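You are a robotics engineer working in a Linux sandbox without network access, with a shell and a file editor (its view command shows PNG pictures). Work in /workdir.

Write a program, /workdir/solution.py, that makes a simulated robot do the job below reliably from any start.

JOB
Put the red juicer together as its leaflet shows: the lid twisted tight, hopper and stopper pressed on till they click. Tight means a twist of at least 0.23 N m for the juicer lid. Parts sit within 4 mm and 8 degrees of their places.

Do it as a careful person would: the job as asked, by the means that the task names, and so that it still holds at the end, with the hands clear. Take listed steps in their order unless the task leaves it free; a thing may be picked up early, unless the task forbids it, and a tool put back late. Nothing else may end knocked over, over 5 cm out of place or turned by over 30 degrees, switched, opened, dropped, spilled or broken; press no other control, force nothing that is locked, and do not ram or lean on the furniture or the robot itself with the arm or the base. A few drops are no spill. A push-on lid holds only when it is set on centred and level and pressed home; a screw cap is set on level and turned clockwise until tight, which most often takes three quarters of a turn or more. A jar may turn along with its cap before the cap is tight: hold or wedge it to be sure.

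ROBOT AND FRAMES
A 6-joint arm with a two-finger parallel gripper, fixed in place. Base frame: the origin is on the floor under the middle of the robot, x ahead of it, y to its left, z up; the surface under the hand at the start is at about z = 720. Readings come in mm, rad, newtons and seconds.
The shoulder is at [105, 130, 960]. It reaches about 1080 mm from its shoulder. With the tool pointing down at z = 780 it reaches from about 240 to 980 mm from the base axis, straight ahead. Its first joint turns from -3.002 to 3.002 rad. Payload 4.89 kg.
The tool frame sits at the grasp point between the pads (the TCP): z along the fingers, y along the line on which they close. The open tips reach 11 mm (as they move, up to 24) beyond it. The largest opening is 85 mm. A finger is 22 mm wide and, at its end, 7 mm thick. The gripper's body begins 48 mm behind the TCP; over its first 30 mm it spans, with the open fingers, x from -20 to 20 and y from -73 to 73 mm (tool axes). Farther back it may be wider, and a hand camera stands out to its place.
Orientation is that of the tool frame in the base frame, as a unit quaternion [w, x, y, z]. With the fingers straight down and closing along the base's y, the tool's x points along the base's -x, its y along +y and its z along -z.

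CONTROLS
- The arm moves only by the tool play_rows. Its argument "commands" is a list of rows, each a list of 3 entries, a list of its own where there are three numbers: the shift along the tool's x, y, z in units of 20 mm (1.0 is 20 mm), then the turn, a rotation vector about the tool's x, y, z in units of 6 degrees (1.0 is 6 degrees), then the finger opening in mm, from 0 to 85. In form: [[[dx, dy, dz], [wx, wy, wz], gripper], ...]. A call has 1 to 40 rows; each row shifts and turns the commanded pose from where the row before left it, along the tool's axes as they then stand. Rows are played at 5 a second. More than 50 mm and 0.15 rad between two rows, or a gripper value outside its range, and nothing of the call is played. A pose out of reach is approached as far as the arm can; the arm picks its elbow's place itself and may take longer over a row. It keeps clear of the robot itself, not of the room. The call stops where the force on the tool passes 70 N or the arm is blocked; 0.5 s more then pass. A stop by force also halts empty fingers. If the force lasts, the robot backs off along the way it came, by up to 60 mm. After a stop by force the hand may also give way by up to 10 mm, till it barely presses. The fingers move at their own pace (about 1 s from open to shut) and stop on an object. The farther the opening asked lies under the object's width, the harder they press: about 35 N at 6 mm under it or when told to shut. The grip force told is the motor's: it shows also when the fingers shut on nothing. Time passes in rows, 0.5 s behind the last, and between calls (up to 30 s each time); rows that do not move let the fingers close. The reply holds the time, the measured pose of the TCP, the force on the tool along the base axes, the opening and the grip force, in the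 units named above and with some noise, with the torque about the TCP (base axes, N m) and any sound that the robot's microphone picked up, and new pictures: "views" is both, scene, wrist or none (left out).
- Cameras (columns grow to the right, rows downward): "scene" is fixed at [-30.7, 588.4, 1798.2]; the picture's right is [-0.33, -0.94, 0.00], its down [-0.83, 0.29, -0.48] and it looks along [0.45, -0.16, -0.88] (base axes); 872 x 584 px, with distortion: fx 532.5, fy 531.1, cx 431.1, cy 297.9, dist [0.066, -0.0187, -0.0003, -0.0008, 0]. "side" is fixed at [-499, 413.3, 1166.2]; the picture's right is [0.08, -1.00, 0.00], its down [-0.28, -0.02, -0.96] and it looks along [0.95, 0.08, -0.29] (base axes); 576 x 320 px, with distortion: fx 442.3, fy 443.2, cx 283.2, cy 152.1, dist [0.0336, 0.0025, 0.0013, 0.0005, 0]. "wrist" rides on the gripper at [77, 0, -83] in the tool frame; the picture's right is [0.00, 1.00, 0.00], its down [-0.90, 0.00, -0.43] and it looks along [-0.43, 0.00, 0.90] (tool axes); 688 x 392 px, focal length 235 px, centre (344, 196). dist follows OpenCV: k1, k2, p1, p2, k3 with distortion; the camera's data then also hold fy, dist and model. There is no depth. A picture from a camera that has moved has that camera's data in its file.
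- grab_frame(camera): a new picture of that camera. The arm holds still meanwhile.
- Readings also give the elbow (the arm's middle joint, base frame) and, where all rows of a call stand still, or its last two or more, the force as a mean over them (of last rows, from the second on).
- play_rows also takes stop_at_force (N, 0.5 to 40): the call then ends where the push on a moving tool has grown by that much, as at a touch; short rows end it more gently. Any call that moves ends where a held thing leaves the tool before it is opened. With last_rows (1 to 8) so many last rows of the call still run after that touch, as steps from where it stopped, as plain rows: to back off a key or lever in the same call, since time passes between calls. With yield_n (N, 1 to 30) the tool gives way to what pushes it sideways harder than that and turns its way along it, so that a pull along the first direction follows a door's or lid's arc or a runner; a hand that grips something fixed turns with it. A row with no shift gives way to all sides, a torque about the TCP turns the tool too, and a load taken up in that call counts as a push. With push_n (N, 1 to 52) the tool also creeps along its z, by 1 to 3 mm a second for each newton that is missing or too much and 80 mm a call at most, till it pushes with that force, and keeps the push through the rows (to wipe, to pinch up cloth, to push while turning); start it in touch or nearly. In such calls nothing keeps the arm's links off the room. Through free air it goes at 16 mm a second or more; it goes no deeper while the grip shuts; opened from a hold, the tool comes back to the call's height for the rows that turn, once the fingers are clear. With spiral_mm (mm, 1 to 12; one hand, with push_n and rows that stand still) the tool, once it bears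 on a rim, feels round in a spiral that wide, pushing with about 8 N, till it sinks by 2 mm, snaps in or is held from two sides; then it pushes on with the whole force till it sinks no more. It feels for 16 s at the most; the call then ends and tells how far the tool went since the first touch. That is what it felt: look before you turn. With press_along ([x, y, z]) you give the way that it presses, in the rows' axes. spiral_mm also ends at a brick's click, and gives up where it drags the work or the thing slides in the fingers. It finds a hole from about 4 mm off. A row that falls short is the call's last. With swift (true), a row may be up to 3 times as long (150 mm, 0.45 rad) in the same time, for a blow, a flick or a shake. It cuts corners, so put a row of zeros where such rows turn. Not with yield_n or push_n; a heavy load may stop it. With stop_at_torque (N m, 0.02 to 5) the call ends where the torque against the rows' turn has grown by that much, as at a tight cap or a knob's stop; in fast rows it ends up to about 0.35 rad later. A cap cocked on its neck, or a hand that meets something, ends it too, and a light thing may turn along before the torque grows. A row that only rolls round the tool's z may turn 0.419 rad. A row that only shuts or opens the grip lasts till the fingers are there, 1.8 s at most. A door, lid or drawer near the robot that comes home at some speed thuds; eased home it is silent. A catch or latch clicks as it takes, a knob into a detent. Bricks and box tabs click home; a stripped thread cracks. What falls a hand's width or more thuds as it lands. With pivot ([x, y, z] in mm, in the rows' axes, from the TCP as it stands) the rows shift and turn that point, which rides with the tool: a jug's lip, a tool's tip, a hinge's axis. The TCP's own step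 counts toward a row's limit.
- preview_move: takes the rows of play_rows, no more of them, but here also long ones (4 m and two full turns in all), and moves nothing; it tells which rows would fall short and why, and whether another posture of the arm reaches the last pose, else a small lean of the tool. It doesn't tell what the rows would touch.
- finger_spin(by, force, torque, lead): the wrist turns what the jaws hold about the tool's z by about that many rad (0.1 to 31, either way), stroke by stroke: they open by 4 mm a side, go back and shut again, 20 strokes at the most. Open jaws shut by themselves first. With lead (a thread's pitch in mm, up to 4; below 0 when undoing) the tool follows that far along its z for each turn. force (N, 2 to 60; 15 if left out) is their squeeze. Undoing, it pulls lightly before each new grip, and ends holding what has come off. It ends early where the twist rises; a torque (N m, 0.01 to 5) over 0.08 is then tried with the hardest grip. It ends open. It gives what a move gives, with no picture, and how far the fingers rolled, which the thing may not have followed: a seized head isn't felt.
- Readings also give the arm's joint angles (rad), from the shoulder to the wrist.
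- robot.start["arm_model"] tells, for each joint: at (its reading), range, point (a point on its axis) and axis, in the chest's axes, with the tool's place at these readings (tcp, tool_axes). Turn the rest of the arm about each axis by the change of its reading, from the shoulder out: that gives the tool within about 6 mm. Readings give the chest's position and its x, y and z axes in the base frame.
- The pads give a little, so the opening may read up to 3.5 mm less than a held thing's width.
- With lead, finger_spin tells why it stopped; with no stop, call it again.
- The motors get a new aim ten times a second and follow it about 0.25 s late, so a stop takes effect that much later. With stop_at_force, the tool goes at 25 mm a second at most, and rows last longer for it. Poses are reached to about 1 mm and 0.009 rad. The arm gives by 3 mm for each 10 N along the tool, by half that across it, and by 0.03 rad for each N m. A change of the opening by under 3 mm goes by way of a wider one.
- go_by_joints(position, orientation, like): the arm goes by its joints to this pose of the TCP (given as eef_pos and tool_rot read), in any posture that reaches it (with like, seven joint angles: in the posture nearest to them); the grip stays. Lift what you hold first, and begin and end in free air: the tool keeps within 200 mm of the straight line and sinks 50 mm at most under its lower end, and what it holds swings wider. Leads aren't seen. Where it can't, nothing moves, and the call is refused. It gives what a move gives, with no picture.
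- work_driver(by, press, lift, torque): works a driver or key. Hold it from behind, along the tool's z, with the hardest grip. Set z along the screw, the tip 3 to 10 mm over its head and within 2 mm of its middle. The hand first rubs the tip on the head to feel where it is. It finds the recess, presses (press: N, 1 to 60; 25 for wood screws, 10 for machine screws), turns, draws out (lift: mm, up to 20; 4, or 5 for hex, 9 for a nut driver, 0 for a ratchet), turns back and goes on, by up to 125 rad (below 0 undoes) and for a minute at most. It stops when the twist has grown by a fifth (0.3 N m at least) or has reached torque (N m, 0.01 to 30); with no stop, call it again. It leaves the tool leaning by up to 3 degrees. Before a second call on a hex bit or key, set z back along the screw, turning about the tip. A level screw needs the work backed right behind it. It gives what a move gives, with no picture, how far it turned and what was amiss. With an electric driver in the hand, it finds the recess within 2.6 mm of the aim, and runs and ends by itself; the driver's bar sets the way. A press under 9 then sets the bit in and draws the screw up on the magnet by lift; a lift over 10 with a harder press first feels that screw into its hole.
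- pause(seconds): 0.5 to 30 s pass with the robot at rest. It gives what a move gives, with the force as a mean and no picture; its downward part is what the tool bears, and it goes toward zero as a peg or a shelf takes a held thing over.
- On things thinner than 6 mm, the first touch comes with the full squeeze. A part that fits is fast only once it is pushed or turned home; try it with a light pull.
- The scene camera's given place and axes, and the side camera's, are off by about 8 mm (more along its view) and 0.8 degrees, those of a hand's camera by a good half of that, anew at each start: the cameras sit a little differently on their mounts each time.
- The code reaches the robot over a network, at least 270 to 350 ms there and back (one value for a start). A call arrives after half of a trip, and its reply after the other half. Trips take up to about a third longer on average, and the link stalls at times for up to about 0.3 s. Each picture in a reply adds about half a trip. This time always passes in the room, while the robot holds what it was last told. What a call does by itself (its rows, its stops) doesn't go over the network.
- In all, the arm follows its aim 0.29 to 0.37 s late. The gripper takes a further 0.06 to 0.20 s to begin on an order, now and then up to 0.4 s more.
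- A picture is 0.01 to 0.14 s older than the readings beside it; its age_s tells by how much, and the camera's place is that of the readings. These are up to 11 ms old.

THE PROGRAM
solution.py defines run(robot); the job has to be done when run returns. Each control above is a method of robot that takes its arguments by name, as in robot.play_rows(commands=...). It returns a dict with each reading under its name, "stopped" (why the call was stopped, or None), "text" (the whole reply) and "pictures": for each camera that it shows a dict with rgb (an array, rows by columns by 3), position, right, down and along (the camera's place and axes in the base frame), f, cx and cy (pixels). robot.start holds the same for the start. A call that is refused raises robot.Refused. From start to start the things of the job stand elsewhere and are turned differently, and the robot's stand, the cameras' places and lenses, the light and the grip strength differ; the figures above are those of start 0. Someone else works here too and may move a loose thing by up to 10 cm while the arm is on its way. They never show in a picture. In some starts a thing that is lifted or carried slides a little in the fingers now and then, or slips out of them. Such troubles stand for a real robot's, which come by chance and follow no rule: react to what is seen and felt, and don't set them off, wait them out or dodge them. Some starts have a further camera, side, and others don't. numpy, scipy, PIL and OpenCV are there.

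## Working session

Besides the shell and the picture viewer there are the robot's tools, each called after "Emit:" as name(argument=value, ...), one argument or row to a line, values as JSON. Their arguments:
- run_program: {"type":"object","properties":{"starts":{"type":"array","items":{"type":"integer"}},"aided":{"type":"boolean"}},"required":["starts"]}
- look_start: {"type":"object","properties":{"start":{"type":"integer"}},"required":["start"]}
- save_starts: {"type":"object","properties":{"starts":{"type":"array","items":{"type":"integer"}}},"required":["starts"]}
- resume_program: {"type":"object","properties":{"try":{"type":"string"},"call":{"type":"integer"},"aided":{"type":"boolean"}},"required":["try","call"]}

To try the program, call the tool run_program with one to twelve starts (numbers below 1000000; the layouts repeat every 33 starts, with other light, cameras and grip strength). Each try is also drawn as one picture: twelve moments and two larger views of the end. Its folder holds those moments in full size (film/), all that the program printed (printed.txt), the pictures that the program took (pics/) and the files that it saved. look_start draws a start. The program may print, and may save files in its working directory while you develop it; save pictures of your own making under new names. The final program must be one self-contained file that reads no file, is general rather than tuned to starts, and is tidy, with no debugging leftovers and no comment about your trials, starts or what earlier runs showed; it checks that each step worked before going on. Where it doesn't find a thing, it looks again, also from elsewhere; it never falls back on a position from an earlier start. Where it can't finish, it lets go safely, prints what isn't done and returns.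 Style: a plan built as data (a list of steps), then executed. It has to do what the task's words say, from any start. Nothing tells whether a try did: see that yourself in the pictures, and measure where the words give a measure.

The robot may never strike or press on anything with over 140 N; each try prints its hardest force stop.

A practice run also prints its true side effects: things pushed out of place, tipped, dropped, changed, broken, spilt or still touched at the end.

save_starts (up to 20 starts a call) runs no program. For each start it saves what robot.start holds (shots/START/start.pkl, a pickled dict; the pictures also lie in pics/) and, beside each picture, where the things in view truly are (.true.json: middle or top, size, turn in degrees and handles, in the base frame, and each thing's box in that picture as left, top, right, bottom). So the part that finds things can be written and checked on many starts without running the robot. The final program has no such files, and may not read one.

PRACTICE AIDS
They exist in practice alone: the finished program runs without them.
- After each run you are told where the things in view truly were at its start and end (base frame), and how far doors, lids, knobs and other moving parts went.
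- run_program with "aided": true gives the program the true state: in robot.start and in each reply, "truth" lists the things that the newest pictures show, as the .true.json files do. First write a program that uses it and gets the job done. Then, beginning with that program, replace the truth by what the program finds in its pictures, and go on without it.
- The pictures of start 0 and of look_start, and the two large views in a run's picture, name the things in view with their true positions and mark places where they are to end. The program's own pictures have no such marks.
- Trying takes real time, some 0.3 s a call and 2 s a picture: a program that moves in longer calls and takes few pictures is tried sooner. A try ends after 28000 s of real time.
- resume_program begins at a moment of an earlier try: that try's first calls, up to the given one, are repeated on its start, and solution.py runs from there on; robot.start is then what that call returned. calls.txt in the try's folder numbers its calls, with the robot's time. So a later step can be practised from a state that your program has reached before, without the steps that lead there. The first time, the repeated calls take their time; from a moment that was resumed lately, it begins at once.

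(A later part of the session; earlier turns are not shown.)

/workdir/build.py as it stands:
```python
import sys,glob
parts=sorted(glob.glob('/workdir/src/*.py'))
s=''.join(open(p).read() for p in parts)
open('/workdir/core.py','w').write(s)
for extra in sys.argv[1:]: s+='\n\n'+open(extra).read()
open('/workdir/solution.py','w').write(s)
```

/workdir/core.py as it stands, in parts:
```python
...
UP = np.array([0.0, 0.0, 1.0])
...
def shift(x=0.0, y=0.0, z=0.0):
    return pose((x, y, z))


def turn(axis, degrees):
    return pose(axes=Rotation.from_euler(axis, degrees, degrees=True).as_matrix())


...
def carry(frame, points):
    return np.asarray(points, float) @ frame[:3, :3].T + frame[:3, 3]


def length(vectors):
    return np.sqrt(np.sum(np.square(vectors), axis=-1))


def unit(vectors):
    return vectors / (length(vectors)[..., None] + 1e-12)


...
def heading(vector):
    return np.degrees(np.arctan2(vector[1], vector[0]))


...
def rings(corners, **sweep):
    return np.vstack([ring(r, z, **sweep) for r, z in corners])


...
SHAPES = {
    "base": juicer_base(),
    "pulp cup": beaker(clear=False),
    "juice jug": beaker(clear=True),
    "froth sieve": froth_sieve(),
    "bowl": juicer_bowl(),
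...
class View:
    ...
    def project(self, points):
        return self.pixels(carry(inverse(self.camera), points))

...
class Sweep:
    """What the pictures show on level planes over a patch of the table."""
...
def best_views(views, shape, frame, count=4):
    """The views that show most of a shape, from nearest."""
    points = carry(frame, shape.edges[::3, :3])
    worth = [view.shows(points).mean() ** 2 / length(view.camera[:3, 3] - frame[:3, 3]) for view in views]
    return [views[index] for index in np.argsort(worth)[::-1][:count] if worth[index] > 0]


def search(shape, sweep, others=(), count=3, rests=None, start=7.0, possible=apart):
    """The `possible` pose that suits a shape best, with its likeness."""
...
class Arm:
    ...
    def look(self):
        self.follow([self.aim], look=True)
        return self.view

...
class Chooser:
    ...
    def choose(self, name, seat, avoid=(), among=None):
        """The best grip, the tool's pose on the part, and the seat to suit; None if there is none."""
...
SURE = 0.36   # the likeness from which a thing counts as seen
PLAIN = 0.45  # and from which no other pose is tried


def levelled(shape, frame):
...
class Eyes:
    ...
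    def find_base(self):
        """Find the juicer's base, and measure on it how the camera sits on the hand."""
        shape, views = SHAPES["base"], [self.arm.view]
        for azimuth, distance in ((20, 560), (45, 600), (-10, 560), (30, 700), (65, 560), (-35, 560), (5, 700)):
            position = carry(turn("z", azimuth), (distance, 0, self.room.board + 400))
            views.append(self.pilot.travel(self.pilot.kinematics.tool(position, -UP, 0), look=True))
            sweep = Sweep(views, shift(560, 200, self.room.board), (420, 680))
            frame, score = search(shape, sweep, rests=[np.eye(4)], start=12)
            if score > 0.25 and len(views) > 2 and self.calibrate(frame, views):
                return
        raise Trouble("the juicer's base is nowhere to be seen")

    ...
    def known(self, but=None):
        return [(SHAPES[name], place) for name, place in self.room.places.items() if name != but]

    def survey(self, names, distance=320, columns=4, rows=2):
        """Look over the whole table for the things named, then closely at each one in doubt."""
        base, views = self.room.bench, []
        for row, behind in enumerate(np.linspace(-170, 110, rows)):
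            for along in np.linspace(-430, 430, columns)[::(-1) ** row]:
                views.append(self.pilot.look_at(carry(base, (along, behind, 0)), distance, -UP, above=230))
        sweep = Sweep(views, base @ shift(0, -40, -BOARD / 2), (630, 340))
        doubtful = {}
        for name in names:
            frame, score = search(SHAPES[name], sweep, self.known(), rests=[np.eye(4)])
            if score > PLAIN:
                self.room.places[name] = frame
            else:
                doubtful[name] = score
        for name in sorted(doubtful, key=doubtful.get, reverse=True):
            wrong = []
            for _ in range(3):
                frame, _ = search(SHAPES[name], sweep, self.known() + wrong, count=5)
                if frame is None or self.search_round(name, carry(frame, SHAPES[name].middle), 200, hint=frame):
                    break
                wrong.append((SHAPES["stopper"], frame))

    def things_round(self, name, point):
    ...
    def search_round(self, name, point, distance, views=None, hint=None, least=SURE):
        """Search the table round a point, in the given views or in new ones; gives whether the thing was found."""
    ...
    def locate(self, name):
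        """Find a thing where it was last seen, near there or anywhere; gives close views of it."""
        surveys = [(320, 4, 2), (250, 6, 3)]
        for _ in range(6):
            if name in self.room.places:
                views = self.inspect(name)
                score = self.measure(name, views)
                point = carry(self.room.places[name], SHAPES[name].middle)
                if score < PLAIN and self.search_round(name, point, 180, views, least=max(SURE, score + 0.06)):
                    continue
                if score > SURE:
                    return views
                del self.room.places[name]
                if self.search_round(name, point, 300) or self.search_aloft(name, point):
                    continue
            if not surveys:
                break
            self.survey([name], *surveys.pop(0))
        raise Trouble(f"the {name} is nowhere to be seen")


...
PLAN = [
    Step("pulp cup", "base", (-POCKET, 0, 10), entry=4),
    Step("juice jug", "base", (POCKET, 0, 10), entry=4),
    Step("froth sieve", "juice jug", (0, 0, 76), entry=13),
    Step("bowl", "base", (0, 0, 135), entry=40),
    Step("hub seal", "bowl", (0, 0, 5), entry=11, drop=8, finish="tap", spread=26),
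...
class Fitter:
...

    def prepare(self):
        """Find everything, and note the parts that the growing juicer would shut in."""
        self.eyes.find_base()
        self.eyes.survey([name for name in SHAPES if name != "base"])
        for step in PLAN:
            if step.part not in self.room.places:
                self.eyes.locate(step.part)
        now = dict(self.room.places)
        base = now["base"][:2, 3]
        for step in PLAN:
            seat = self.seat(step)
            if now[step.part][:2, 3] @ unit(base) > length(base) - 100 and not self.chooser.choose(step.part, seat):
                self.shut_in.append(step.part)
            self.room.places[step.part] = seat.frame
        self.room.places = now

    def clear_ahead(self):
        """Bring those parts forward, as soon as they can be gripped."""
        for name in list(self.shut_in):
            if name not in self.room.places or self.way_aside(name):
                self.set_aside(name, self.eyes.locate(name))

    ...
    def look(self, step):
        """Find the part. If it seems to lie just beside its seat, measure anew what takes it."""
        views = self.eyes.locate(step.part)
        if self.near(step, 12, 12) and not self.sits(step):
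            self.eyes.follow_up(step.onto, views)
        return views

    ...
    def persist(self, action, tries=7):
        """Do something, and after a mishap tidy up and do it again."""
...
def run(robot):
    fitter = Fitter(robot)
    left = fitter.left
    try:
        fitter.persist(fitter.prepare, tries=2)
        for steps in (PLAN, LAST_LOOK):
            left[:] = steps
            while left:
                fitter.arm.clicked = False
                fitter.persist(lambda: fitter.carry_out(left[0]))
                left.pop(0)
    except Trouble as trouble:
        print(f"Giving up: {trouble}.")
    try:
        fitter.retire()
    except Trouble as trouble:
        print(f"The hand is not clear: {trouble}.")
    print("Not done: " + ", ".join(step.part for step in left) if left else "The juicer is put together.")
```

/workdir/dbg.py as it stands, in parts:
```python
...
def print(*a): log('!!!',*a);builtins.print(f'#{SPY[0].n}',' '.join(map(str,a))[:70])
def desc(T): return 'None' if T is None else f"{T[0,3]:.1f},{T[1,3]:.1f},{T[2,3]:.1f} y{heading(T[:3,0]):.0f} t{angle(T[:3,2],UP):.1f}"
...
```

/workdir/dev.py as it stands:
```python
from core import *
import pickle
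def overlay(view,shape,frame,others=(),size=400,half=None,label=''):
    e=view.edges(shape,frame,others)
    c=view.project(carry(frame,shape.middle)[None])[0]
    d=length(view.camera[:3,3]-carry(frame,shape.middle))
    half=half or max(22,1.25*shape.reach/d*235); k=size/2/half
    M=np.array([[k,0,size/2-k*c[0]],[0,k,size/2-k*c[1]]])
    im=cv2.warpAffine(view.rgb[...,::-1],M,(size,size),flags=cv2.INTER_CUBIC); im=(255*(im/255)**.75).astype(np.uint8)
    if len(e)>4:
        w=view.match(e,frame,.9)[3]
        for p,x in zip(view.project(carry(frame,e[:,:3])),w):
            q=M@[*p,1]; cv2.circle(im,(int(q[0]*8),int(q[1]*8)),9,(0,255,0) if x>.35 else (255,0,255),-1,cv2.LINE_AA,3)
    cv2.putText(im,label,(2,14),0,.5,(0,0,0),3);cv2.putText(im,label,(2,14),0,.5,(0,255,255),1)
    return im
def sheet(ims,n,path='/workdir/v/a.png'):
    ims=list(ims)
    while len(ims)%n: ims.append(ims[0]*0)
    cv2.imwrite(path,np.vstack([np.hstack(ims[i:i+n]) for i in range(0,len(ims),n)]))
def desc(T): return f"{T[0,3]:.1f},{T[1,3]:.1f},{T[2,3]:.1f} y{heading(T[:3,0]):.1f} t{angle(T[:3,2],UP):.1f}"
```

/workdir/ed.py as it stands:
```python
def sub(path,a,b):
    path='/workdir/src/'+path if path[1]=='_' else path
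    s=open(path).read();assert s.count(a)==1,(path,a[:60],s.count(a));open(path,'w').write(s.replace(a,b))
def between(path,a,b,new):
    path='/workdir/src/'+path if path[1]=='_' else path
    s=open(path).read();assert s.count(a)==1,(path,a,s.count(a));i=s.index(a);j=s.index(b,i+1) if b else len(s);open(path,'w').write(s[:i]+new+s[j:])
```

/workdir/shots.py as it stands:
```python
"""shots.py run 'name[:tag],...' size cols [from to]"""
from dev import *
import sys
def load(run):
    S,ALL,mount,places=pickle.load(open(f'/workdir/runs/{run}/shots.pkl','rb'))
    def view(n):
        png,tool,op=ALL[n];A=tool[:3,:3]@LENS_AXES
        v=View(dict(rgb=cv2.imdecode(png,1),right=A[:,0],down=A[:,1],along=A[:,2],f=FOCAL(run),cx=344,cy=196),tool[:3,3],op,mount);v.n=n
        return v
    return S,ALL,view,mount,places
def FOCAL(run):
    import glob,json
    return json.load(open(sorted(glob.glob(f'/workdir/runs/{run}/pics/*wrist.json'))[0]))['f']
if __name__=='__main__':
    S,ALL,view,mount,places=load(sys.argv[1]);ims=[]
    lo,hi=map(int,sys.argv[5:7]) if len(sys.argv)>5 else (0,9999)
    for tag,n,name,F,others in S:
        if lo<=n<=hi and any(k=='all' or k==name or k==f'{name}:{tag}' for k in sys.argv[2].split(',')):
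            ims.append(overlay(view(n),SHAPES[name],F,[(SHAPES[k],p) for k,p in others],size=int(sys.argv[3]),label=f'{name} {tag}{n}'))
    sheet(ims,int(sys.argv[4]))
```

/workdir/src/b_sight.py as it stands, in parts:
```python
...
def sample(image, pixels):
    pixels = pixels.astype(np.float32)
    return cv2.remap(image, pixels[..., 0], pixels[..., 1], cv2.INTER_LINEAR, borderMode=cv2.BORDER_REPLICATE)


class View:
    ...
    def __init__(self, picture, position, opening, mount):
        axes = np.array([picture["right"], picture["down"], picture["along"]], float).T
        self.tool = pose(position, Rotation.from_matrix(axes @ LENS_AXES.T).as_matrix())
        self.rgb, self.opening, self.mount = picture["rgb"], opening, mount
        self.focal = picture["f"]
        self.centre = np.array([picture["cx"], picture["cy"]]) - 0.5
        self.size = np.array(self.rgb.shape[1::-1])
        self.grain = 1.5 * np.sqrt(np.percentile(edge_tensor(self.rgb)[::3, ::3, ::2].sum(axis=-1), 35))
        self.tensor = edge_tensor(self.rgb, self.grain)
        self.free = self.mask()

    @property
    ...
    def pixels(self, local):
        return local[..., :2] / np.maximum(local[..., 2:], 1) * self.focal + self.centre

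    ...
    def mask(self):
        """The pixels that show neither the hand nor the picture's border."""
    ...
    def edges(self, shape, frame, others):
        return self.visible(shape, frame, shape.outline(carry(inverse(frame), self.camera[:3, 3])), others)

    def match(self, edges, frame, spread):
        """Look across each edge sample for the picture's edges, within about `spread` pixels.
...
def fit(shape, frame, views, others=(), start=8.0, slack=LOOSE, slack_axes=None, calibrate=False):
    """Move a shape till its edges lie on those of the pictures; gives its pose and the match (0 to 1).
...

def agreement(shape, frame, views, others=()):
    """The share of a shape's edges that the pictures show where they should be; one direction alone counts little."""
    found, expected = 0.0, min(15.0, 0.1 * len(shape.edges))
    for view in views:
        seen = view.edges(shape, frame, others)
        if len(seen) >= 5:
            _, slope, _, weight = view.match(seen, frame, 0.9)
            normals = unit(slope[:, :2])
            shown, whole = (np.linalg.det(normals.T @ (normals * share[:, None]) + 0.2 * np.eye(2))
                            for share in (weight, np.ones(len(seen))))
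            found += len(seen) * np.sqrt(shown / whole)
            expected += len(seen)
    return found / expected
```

View /workdir/v/a.png

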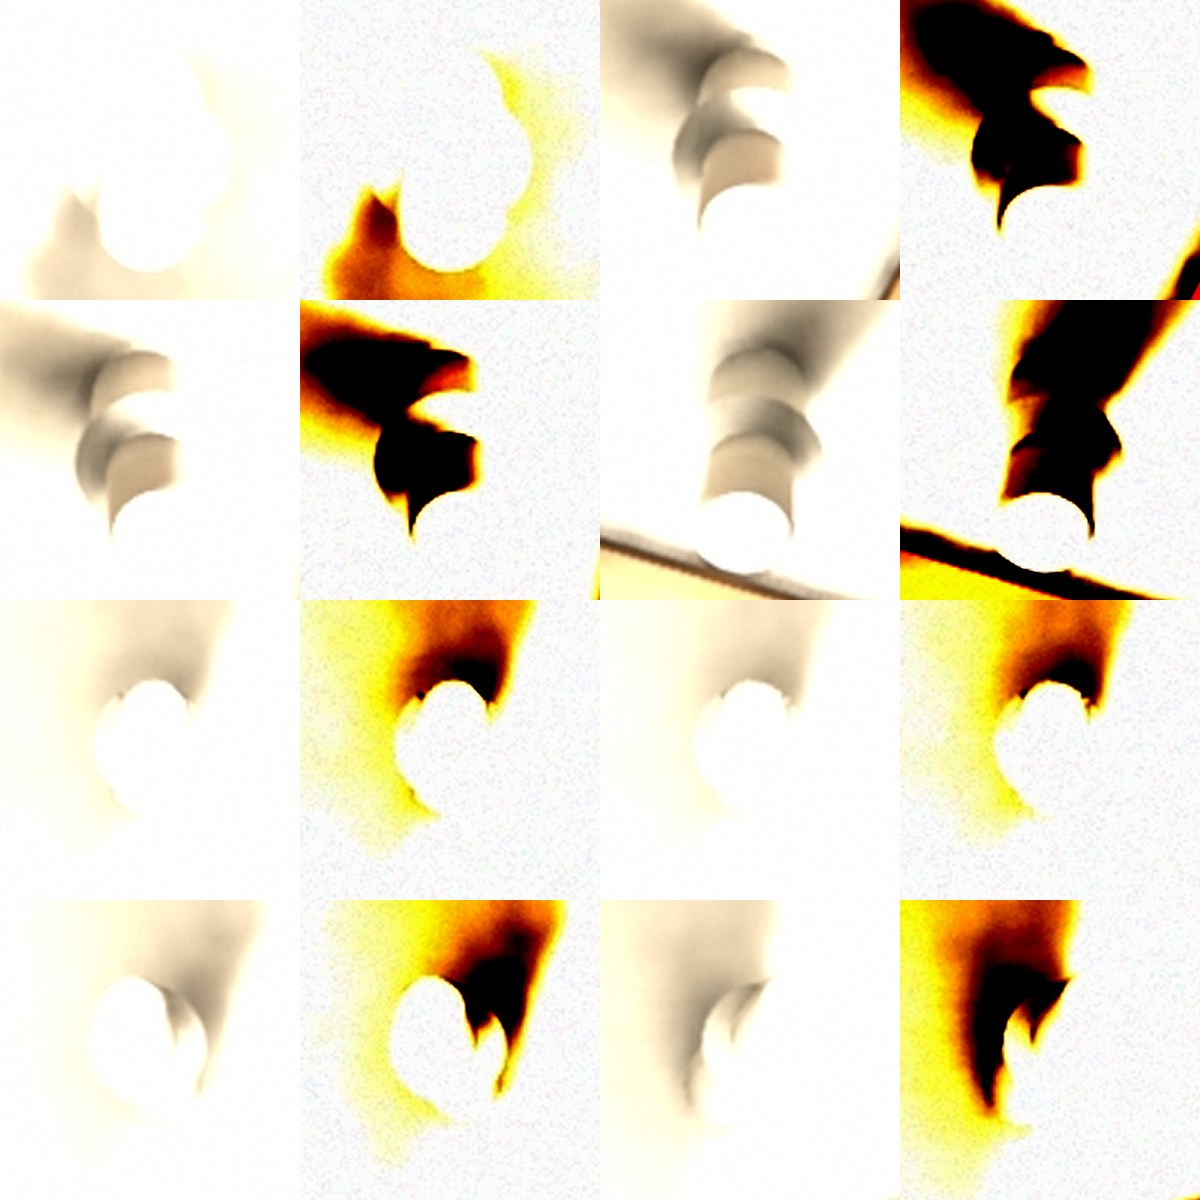

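```bash
cd /workdir; cp -r src src_019; cat > e1.py <<'E'
from ed import *
sub('b_sight.py','''        self.free = self.mask()
''','''        self.burnt = cv2.erode(np.uint8(cv2.blur(self.rgb, (3, 3)).min(axis=-1) > 248), np.ones((3, 3)))
        self.free = self.mask()
''')
between('b_sight.py','def agreement(','', '''def agreement(shape, frame, views, others=()):
    """The share of a shape's edges that the pictures show where they should be; one direction alone counts little.

    Of a white thing, few edges are expected where the picture is burnt out.
    """
    found, expected = 0.0, min(15.0, 0.1 * len(shape.edges))
    for view in views:
        seen = view.edges(shape, frame, others)
        if len(seen) >= 5:
            local, slope, _, weight = view.match(seen, frame, 0.9)
            due = 1 - 0.75 * (shape.paint[0] == "white") * sample(view.burnt, view.pixels(local)[None])[0]
            normals = unit(slope[:, :2])
            shown, whole = (np.linalg.det(normals.T @ (normals * share[:, None]) + 0.2 * np.eye(2))
                            for share in (weight, due))
            found += due.sum() * np.sqrt(shown / whole)
            expected += due.sum()
    return found / expected
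''')
E
PYTHONPATH=. python3 e1.py; python3 build.py dbg.py; cat > t31.py <<'E'
import shots,sys
from dev import *
S,ALL,view,mount,places=shots.load('019_start100')
sh=SHAPES['pusher'];F=shift(437,283,720);vs=[view(n) for n in sorted(ALL) if n>0]
V={v.n:v for v in vs}
others=[(SHAPES[k],p) for k,p in places.items()]
for v in best_views(vs,sh,F,12): print(v.n,round(agreement(sh,F,[v]),2),round(fit(sh,F,[v],(),2,(.3,)*6)[1],2))
for ns in ((56,57),(34,35)):
    w=[V[n] for n in ns]
    f,s=search(sh,Sweep(w,shift(437,284,724),(170,170)),others);print(ns,desc(f),s)
    f,s=fit(sh,F,w,others,6);print(' fit',desc(f),s)
print(sorted(V))
base=places['base']
for ns in ([n for n in V if 8<=n<=15],[n for n in V if 38<=n<=55]):
    w=[V[n] for n in ns];sw=Sweep(w,shift(*base[:2,3],724)@turn('z',heading(np.cross(base[:3,3],UP)))@shift(0,-40,0),(630,340))
    f,s=search(sh,sw,others,rests=[np.eye(4)]);print(ns,desc(f),s)
    f,s=search(sh,sw,others,count=5);print(ns,desc(f),s)
    f,s=search(sh,sw,others+[(sh,F)],count=5);print('  false',desc(f),s)
for ns in ((58,59),(60,61)):
    w=[V[n] for n in ns]
    f,s=search(sh,Sweep(w,shift(397,362,724),(170,170)),others);print(ns,desc(f),s)
    f,s=search(sh,Sweep(w,shift(397,362,724),(170,170)),others+[(sh,F)]);print(ns,'false',desc(f),s)
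E
python3 t31.py; head -50 runs/019_start100/log.txt | cut -c1-200 | grep -v '^  #'
```

```text
56 0.34 0.35
57 0.36 0.38
34 0.38 0.39
35 0.33 0.36
10 0.31 0.31
26 0.29 0.29
41 0.34 0.34
42 0.26 0.27
60 0.19 0.19
59 0.13 0.13
23 0.12 0.13
20 0.13 0.13
(56, 57) 437.2,283.1,721.1 y0.0 t0.5 0.3975249356040012
 fit 437.2,282.9,720.9 y0.0 t0.6 0.3984987816325818
(34, 35) 437.3,283.4,720.3 y-0.0 t0.2 0.4079616175478712
 fit 437.4,283.4,720.1 y-0.0 t0.2 0.40952173091231225
[1, 2, 3, 4, 5, 6, 7, 8, 9, 10, 11, 12, 13, 14, 15, 16, 17, 18, 19, 20, 21, 22, 23, 24, 25, 26, 27, 28, 29, 30, 31, 32, 33, 34, 35, 36, 37, 38, 39, 40, 41, 42, 43, 44, 45, 46, 47, 48, 49, 50, 51, 52, 53, 54, 55, 56, 57, 58, 59, 60, 61, 63]
[8, 9, 10, 11, 12, 13, 14, 15] 434.4,269.3,726.2 y-42.8 t2.2 0.1417848388553707
[8, 9, 10, 11, 12, 13, 14, 15] 402.3,389.6,728.1 y-41.2 t72.7 0.2304612136763356
  false 402.3,389.6,728.1 y-41.2 t72.7 0.2304612136763356
[38, 39, 40, 41, 42, 43, 44, 45, 46, 47, 48, 49, 50, 51, 52, 53, 54, 55] 437.0,283.3,719.9 y-42.8 t0.4 0.39560090265280656
[38, 39, 40, 41, 42, 43, 44, 45, 46, 47, 48, 49, 50, 51, 52, 53, 54, 55] 437.0,283.3,719.9 y-42.8 t0.4 0.39560090265280656
  false 427.4,394.3,741.6 y-132.7 t87.2 0.29137870108333436
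(58, 59) 397.0,393.9,736.5 y-36.1 t82.9 0.24768604369403402
(58, 59) false 397.0,393.9,736.5 y-36.1 t82.9 0.24768604369403402
(60, 61) 380.5,245.2,730.0 y36.0 t77.0 0.21434648462919598
(60, 61) false 424.1,390.1,735.5 y-142.6 t78.3 0.20050713113274818
calibrate True 534.7,583.8,725.6 y-45 t0.3 536.1,578.6,727.9 y-45 t0.0 [-4.9,1.6,-1.1]r[0.0,-0.0,-0.1]
search_round juice jug [610. 197. 773.] 200 True 605.5,193.0,816.6 y-168 t172.1
search_round pusher [898. 422. 768.] 200 False None
search_round pusher [435. 364. 741.] 200 False None
search_round pusher [435. 364. 741.] 200 False None
survey () pulp cup 800.2,292.1,727.3 y44 t0.7; juice jug 605.5,193.0,816.6 y-168 t172.1; froth sieve 385.1,420.2,724.9 y51 t8.1; bowl 344.7,840.6,728.0 y-44 t0.4; hub seal 700.1,591.6,726.9 y-45 t0.7;
search_round pusher [ 381. 1069.  770.] 200 False None
search_round pusher [423. 278. 768.] 200 False None
search_round pusher [894. 427. 768.] 200 False None
survey (320, 4, 2) pusher None
```

```bash
cd /workdir; cat > t32.py <<'E'
import shots,sys
from dev import *
S,ALL,view,mount,places=shots.load('019_start100')
sh=SHAPES['pusher'];F=shift(437.2,283.2,720);ims=[]
for n in (56,57,34,35,10,41):
    v=view(n);e=v.edges(sh,F,());local,_,_,w=v.match(e,F,.9);b=sample(v.burnt,v.pixels(local)[None])[0]
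    c=v.project(carry(F,sh.middle)[None])[0];size=400;k=size/2/42
    M=np.array([[k,0,size/2-k*c[0]],[0,k,size/2-k*c[1]]])
    im=cv2.warpAffine(v.rgb[...,::-1],M,(size,size),flags=cv2.INTER_CUBIC);im=np.clip((im.astype(float)-130)*1.8,0,255).astype(np.uint8)
    for p,x,y in zip(v.pixels(local),w,b):
        q=M@[*p,1];cv2.circle(im,(int(q[0]),int(q[1])),2,(0,200,0) if x>.35 else (255,0,0) if y else (0,140,255) if x>.15 else (255,0,255),-1)
    print(n,len(e),b.mean().round(2),w[b==0].mean().round(2),w[b>0].mean().round(2))
    ims.append(im)
sheet(ims,3)
E
python3 t32.py; ls runs/019_start100; cat runs/019_start100/*.json 2>/dev/null | head -5
```

```text
56 112 0.53 0.51 0.01
57 113 0.44 0.55 0.01
34 115 0.45 0.57 0.01
35 114 0.2 0.42 0.01
10 98 0.54 0.47 0.01
41 106 0.3 0.44 0.02
calls.txt
film
film.png
log.txt
pics
printed.txt
shots.pkl
solution.py
```

View /workdir/v/a.png

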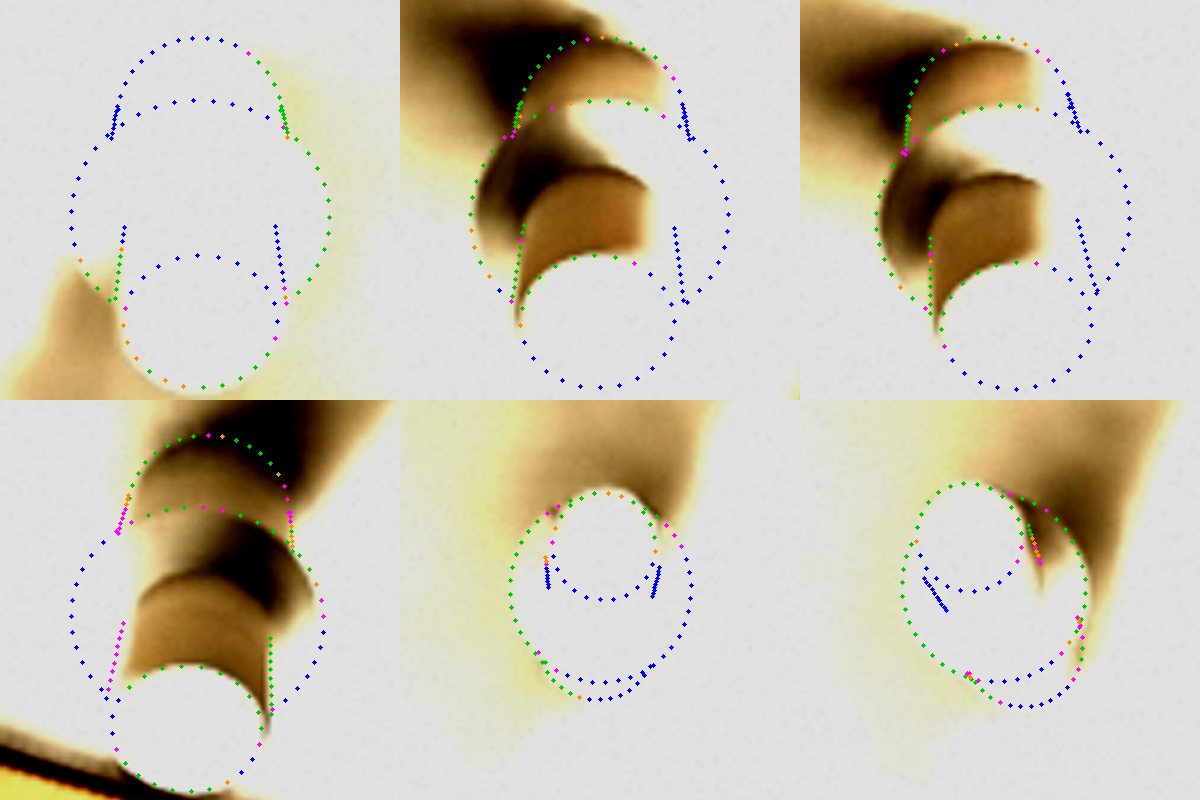

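```bash
cd /workdir; cat > t33.py <<'E'
import shots,sys,glob
from dev import *
sh=SHAPES['pusher']
def mk(edges): return replace(sh,edges=rings(edges))
A=[(22.7, 53.6), (11.4, 87.8), (17.8, 0.7), (18, 52)]
var={'old':sh,'knob':mk(A+[(13.2,55.8)]),'knob2':mk(A+[(13.2,54.8)]),'top':mk([(22.7, 53.6), (12, 87.5), (17.8, 0.7), (18, 52)]),'both':mk([(22.7, 53.6), (12, 87.5), (17.8, 0.7), (18, 52),(13.2,55.8)])}
res={k:[] for k in var}
for path in sorted(glob.glob('runs/01[789]_*/shots.pkl'))[::2]:
    run=path.split('/')[1];S,ALL,view,mount,places=shots.load(run)
    L=[x for x in S if x[2]=='pusher' and x[0]=='m']
    for tag,n,name,F,others in L[:2]+L[-2:]:
        v=view(n);o=[(SHAPES[k],p) for k,p in others]
        for k,s in var.items(): res[k].append(fit(s,F,[v],o,1.5,(.5,)*6)[1])
for k,r in res.items():
    r=np.array(r).reshape(-1,4);print(k,r[:,:2].mean().round(3),np.percentile(r[:,:2],10).round(3),r[:,2:].mean().round(3),np.percentile(r[:,2:],10).round(3))
S,ALL,view,mount,places=shots.load('019_start100');F=shift(437.2,283.2,720)
for k,s in var.items(): print(k,[round(fit(s,F,[view(a),view(b)],(),3)[1],2) for a,b in ((56,57),(34,35),(10,41))])
E
python3 t33.py
```

```text
old 0.596 0.551 0.644 0.591
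knob 0.565 0.518 0.595 0.53
knob2 0.556 0.515 0.58 0.519
top 0.532 0.481 0.57 0.519
both 0.511 0.462 0.531 0.476
old [np.float64(0.4), np.float64(0.41), np.float64(0.36)]
knob [np.float64(0.38), np.float64(0.38), np.float64(0.34)]
knob2 [np.float64(0.37), np.float64(0.37), np.float64(0.34)]
top [np.float64(0.42), np.float64(0.42), np.float64(0.37)]
both [np.float64(0.4), np.float64(0.39), np.float64(0.35)]
```

```bash
cd /workdir; for d in 0.88 0.95; do sed "s/1 - 0.75 \* (shape.paint/1 - $d * (shape.paint/" core.py > /tmp/core_$d.py; mkdir -p /tmp/c$d; cp /tmp/core_$d.py /tmp/c$d/core.py; cp dev.py shots.py t31.py /tmp/c$d/; (cd /tmp/c$d; python3 t31.py | grep -v '^\[1, 2' | cut -c1-150 | sed 's/\[38.*55\]/fine/' | tail -n +5 > out.txt) & done; wait; paste -d'\n' /tmp/c0.88/out.txt /tmp/c0.95/out.txt
```

```text
10 0.34 0.35
10 0.36 0.37
26 0.32 0.32
26 0.34 0.34
41 0.36 0.36
41 0.37 0.38
42 0.29 0.29
42 0.3 0.31
60 0.22 0.22
60 0.24 0.24
59 0.16 0.16
59 0.18 0.18
23 0.15 0.15
23 0.16 0.17
20 0.15 0.15
20 0.17 0.17
(56, 57) 437.2,283.1,721.1 y0.0 t0.5 0.4388192369796707
(56, 57) 437.2,283.1,721.1 y0.0 t0.5 0.46539623001220254
 fit 437.2,282.9,720.9 y0.0 t0.6 0.4398851220285634
 fit 437.2,282.9,720.9 y0.0 t0.6 0.46652048956823905
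(34, 35) 437.3,283.4,720.3 y-0.0 t0.2 0.42944243354772377
(34, 35) 437.3,283.4,720.3 y-0.0 t0.2 0.4421428216382365
 fit 437.4,283.4,720.1 y-0.0 t0.2 0.4312234911445607
 fit 437.4,283.4,720.1 y-0.0 t0.2 0.4440635327507326
[8, 9, 10, 11, 12, 13, 14, 15] 434.4,269.3,726.2 y-42.8 t2.2 0.15239128258136025
[8, 9, 10, 11, 12, 13, 14, 15] 434.4,269.3,726.2 y-42.8 t2.2 0.1590079321484986
[8, 9, 10, 11, 12, 13, 14, 15] 402.3,389.6,728.1 y-41.2 t72.7 0.25353792252796625
[8, 9, 10, 11, 12, 13, 14, 15] 402.3,389.6,728.1 y-41.2 t72.7 0.2680958398760412
  false 402.3,389.6,728.1 y-41.2 t72.7 0.25353792252796625
  false 402.3,389.6,728.1 y-41.2 t72.7 0.2680958398760412
fine 437.0,283.3,719.9 y-42.8 t0.4 0.4309443593132196
fine 437.0,283.3,719.9 y-42.8 t0.4 0.45306254973384674
fine 437.0,283.3,719.9 y-42.8 t0.4 0.4309443593132196
fine 437.0,283.3,719.9 y-42.8 t0.4 0.45306254973384674
  false 427.4,394.3,741.6 y-132.7 t87.2 0.34114704698853787
  false 427.4,394.3,741.6 y-132.7 t87.2 0.3805217726888591
(58, 59) 397.0,393.9,736.5 y-36.1 t82.9 0.26970314170905246
(58, 59) 397.0,393.9,736.5 y-36.1 t82.9 0.2833025641759157
(58, 59) false 397.0,393.9,736.5 y-36.1 t82.9 0.26970314170905246
(58, 59) false 397.0,393.9,736.5 y-36.1 t82.9 0.2833025641759157
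(60, 61) 424.1,390.1,735.5 y-142.6 t78.3 0.23212300817896342
(60, 61) 424.1,390.1,735.5 y-142.6 t78.3 0.2537262755762112
(60, 61) false 424.1,390.1,735.5 y-142.6 t78.3 0.23212300817896342
(60, 61) false 424.1,390.1,735.5 y-142.6 t78.3 0.2537262755762112
```

```bash
cd /workdir; cat > e2.py <<'E'
from ed import *
sub('b_sight.py','1 - 0.75 * (shape','1 - 0.85 * (shape')
sub('g_eyes.py','''PLAIN = 0.45  # and from which no other pose is tried
''','''PLAIN = 0.45  # and from which no other pose is tried
SURVEYS = [(320, 4, 2), (250, 6, 3)]  # the distance, columns and rows of views over the table, coarse and fine
''')
sub('g_eyes.py','SHAPES["base"], [self.arm.view]','SHAPES["base"], [self.arm.view or self.arm.look()]')
sub('g_eyes.py','def survey(self, names, distance=320, columns=4, rows=2):','def survey(self, names, distance, columns, rows):')
sub('g_eyes.py','''            wrong = []
            for _ in range(3):
                frame, _ = search(SHAPES[name], sweep, self.known() + wrong, count=5)
                if frame is None or self.search_round(name, carry(frame, SHAPES[name].middle), 200, hint=frame):
                    break
                wrong.append((SHAPES["stopper"], frame))
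''','''            shape, ruled_out = SHAPES[name], []
            for _ in range(3):
                frame, _ = search(shape, sweep, self.known() + ruled_out, count=5)
                if frame is None or self.search_round(name, carry(frame, shape.middle), 200, hint=frame):
                    break
                ruled_out.append((SHAPES["stopper"], shift(*carry(frame, shape.middle) - SHAPES["stopper"].middle)))
''')
sub('g_eyes.py','surveys = [(320, 4, 2), (250, 6, 3)]\n','surveys = list(SURVEYS)\n')
between('h_job.py','    def prepare(self):','    def clear_ahead','''    def take_stock(self):
        """Find the parts, and note those that the growing juicer would shut in."""
        for survey in 2 * SURVEYS:
            if any(step.part not in self.room.places for step in PLAN):
                self.eyes.survey([name for name in SHAPES if name not in self.room.places], *survey)
        now = dict(self.room.places)
        base = now["base"][:2, 3]
        behind = [name for name, place in now.items() if place[:2, 3] @ unit(base) > length(base) - 100]
        for step in PLAN:
            seat = self.seat(step)
            if step.part in behind and not self.chooser.choose(step.part, seat):
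                self.shut_in.append(step.part)
            self.room.places[step.part] = seat.frame
        self.room.places = now

''')
sub('h_job.py','''        fitter.persist(fitter.prepare, tries=2)
''','''        fitter.persist(fitter.eyes.find_base, tries=2)
        fitter.persist(fitter.take_stock, tries=2)
''')
E
PYTHONPATH=. python3 e2.py; python3 build.py dbg.py; grep -c 'packing ring None' runs/01[5-9]_*/log.txt | grep -v ':0' | head -20; awk 'length>120' core.py
```

```text
(no output)
```

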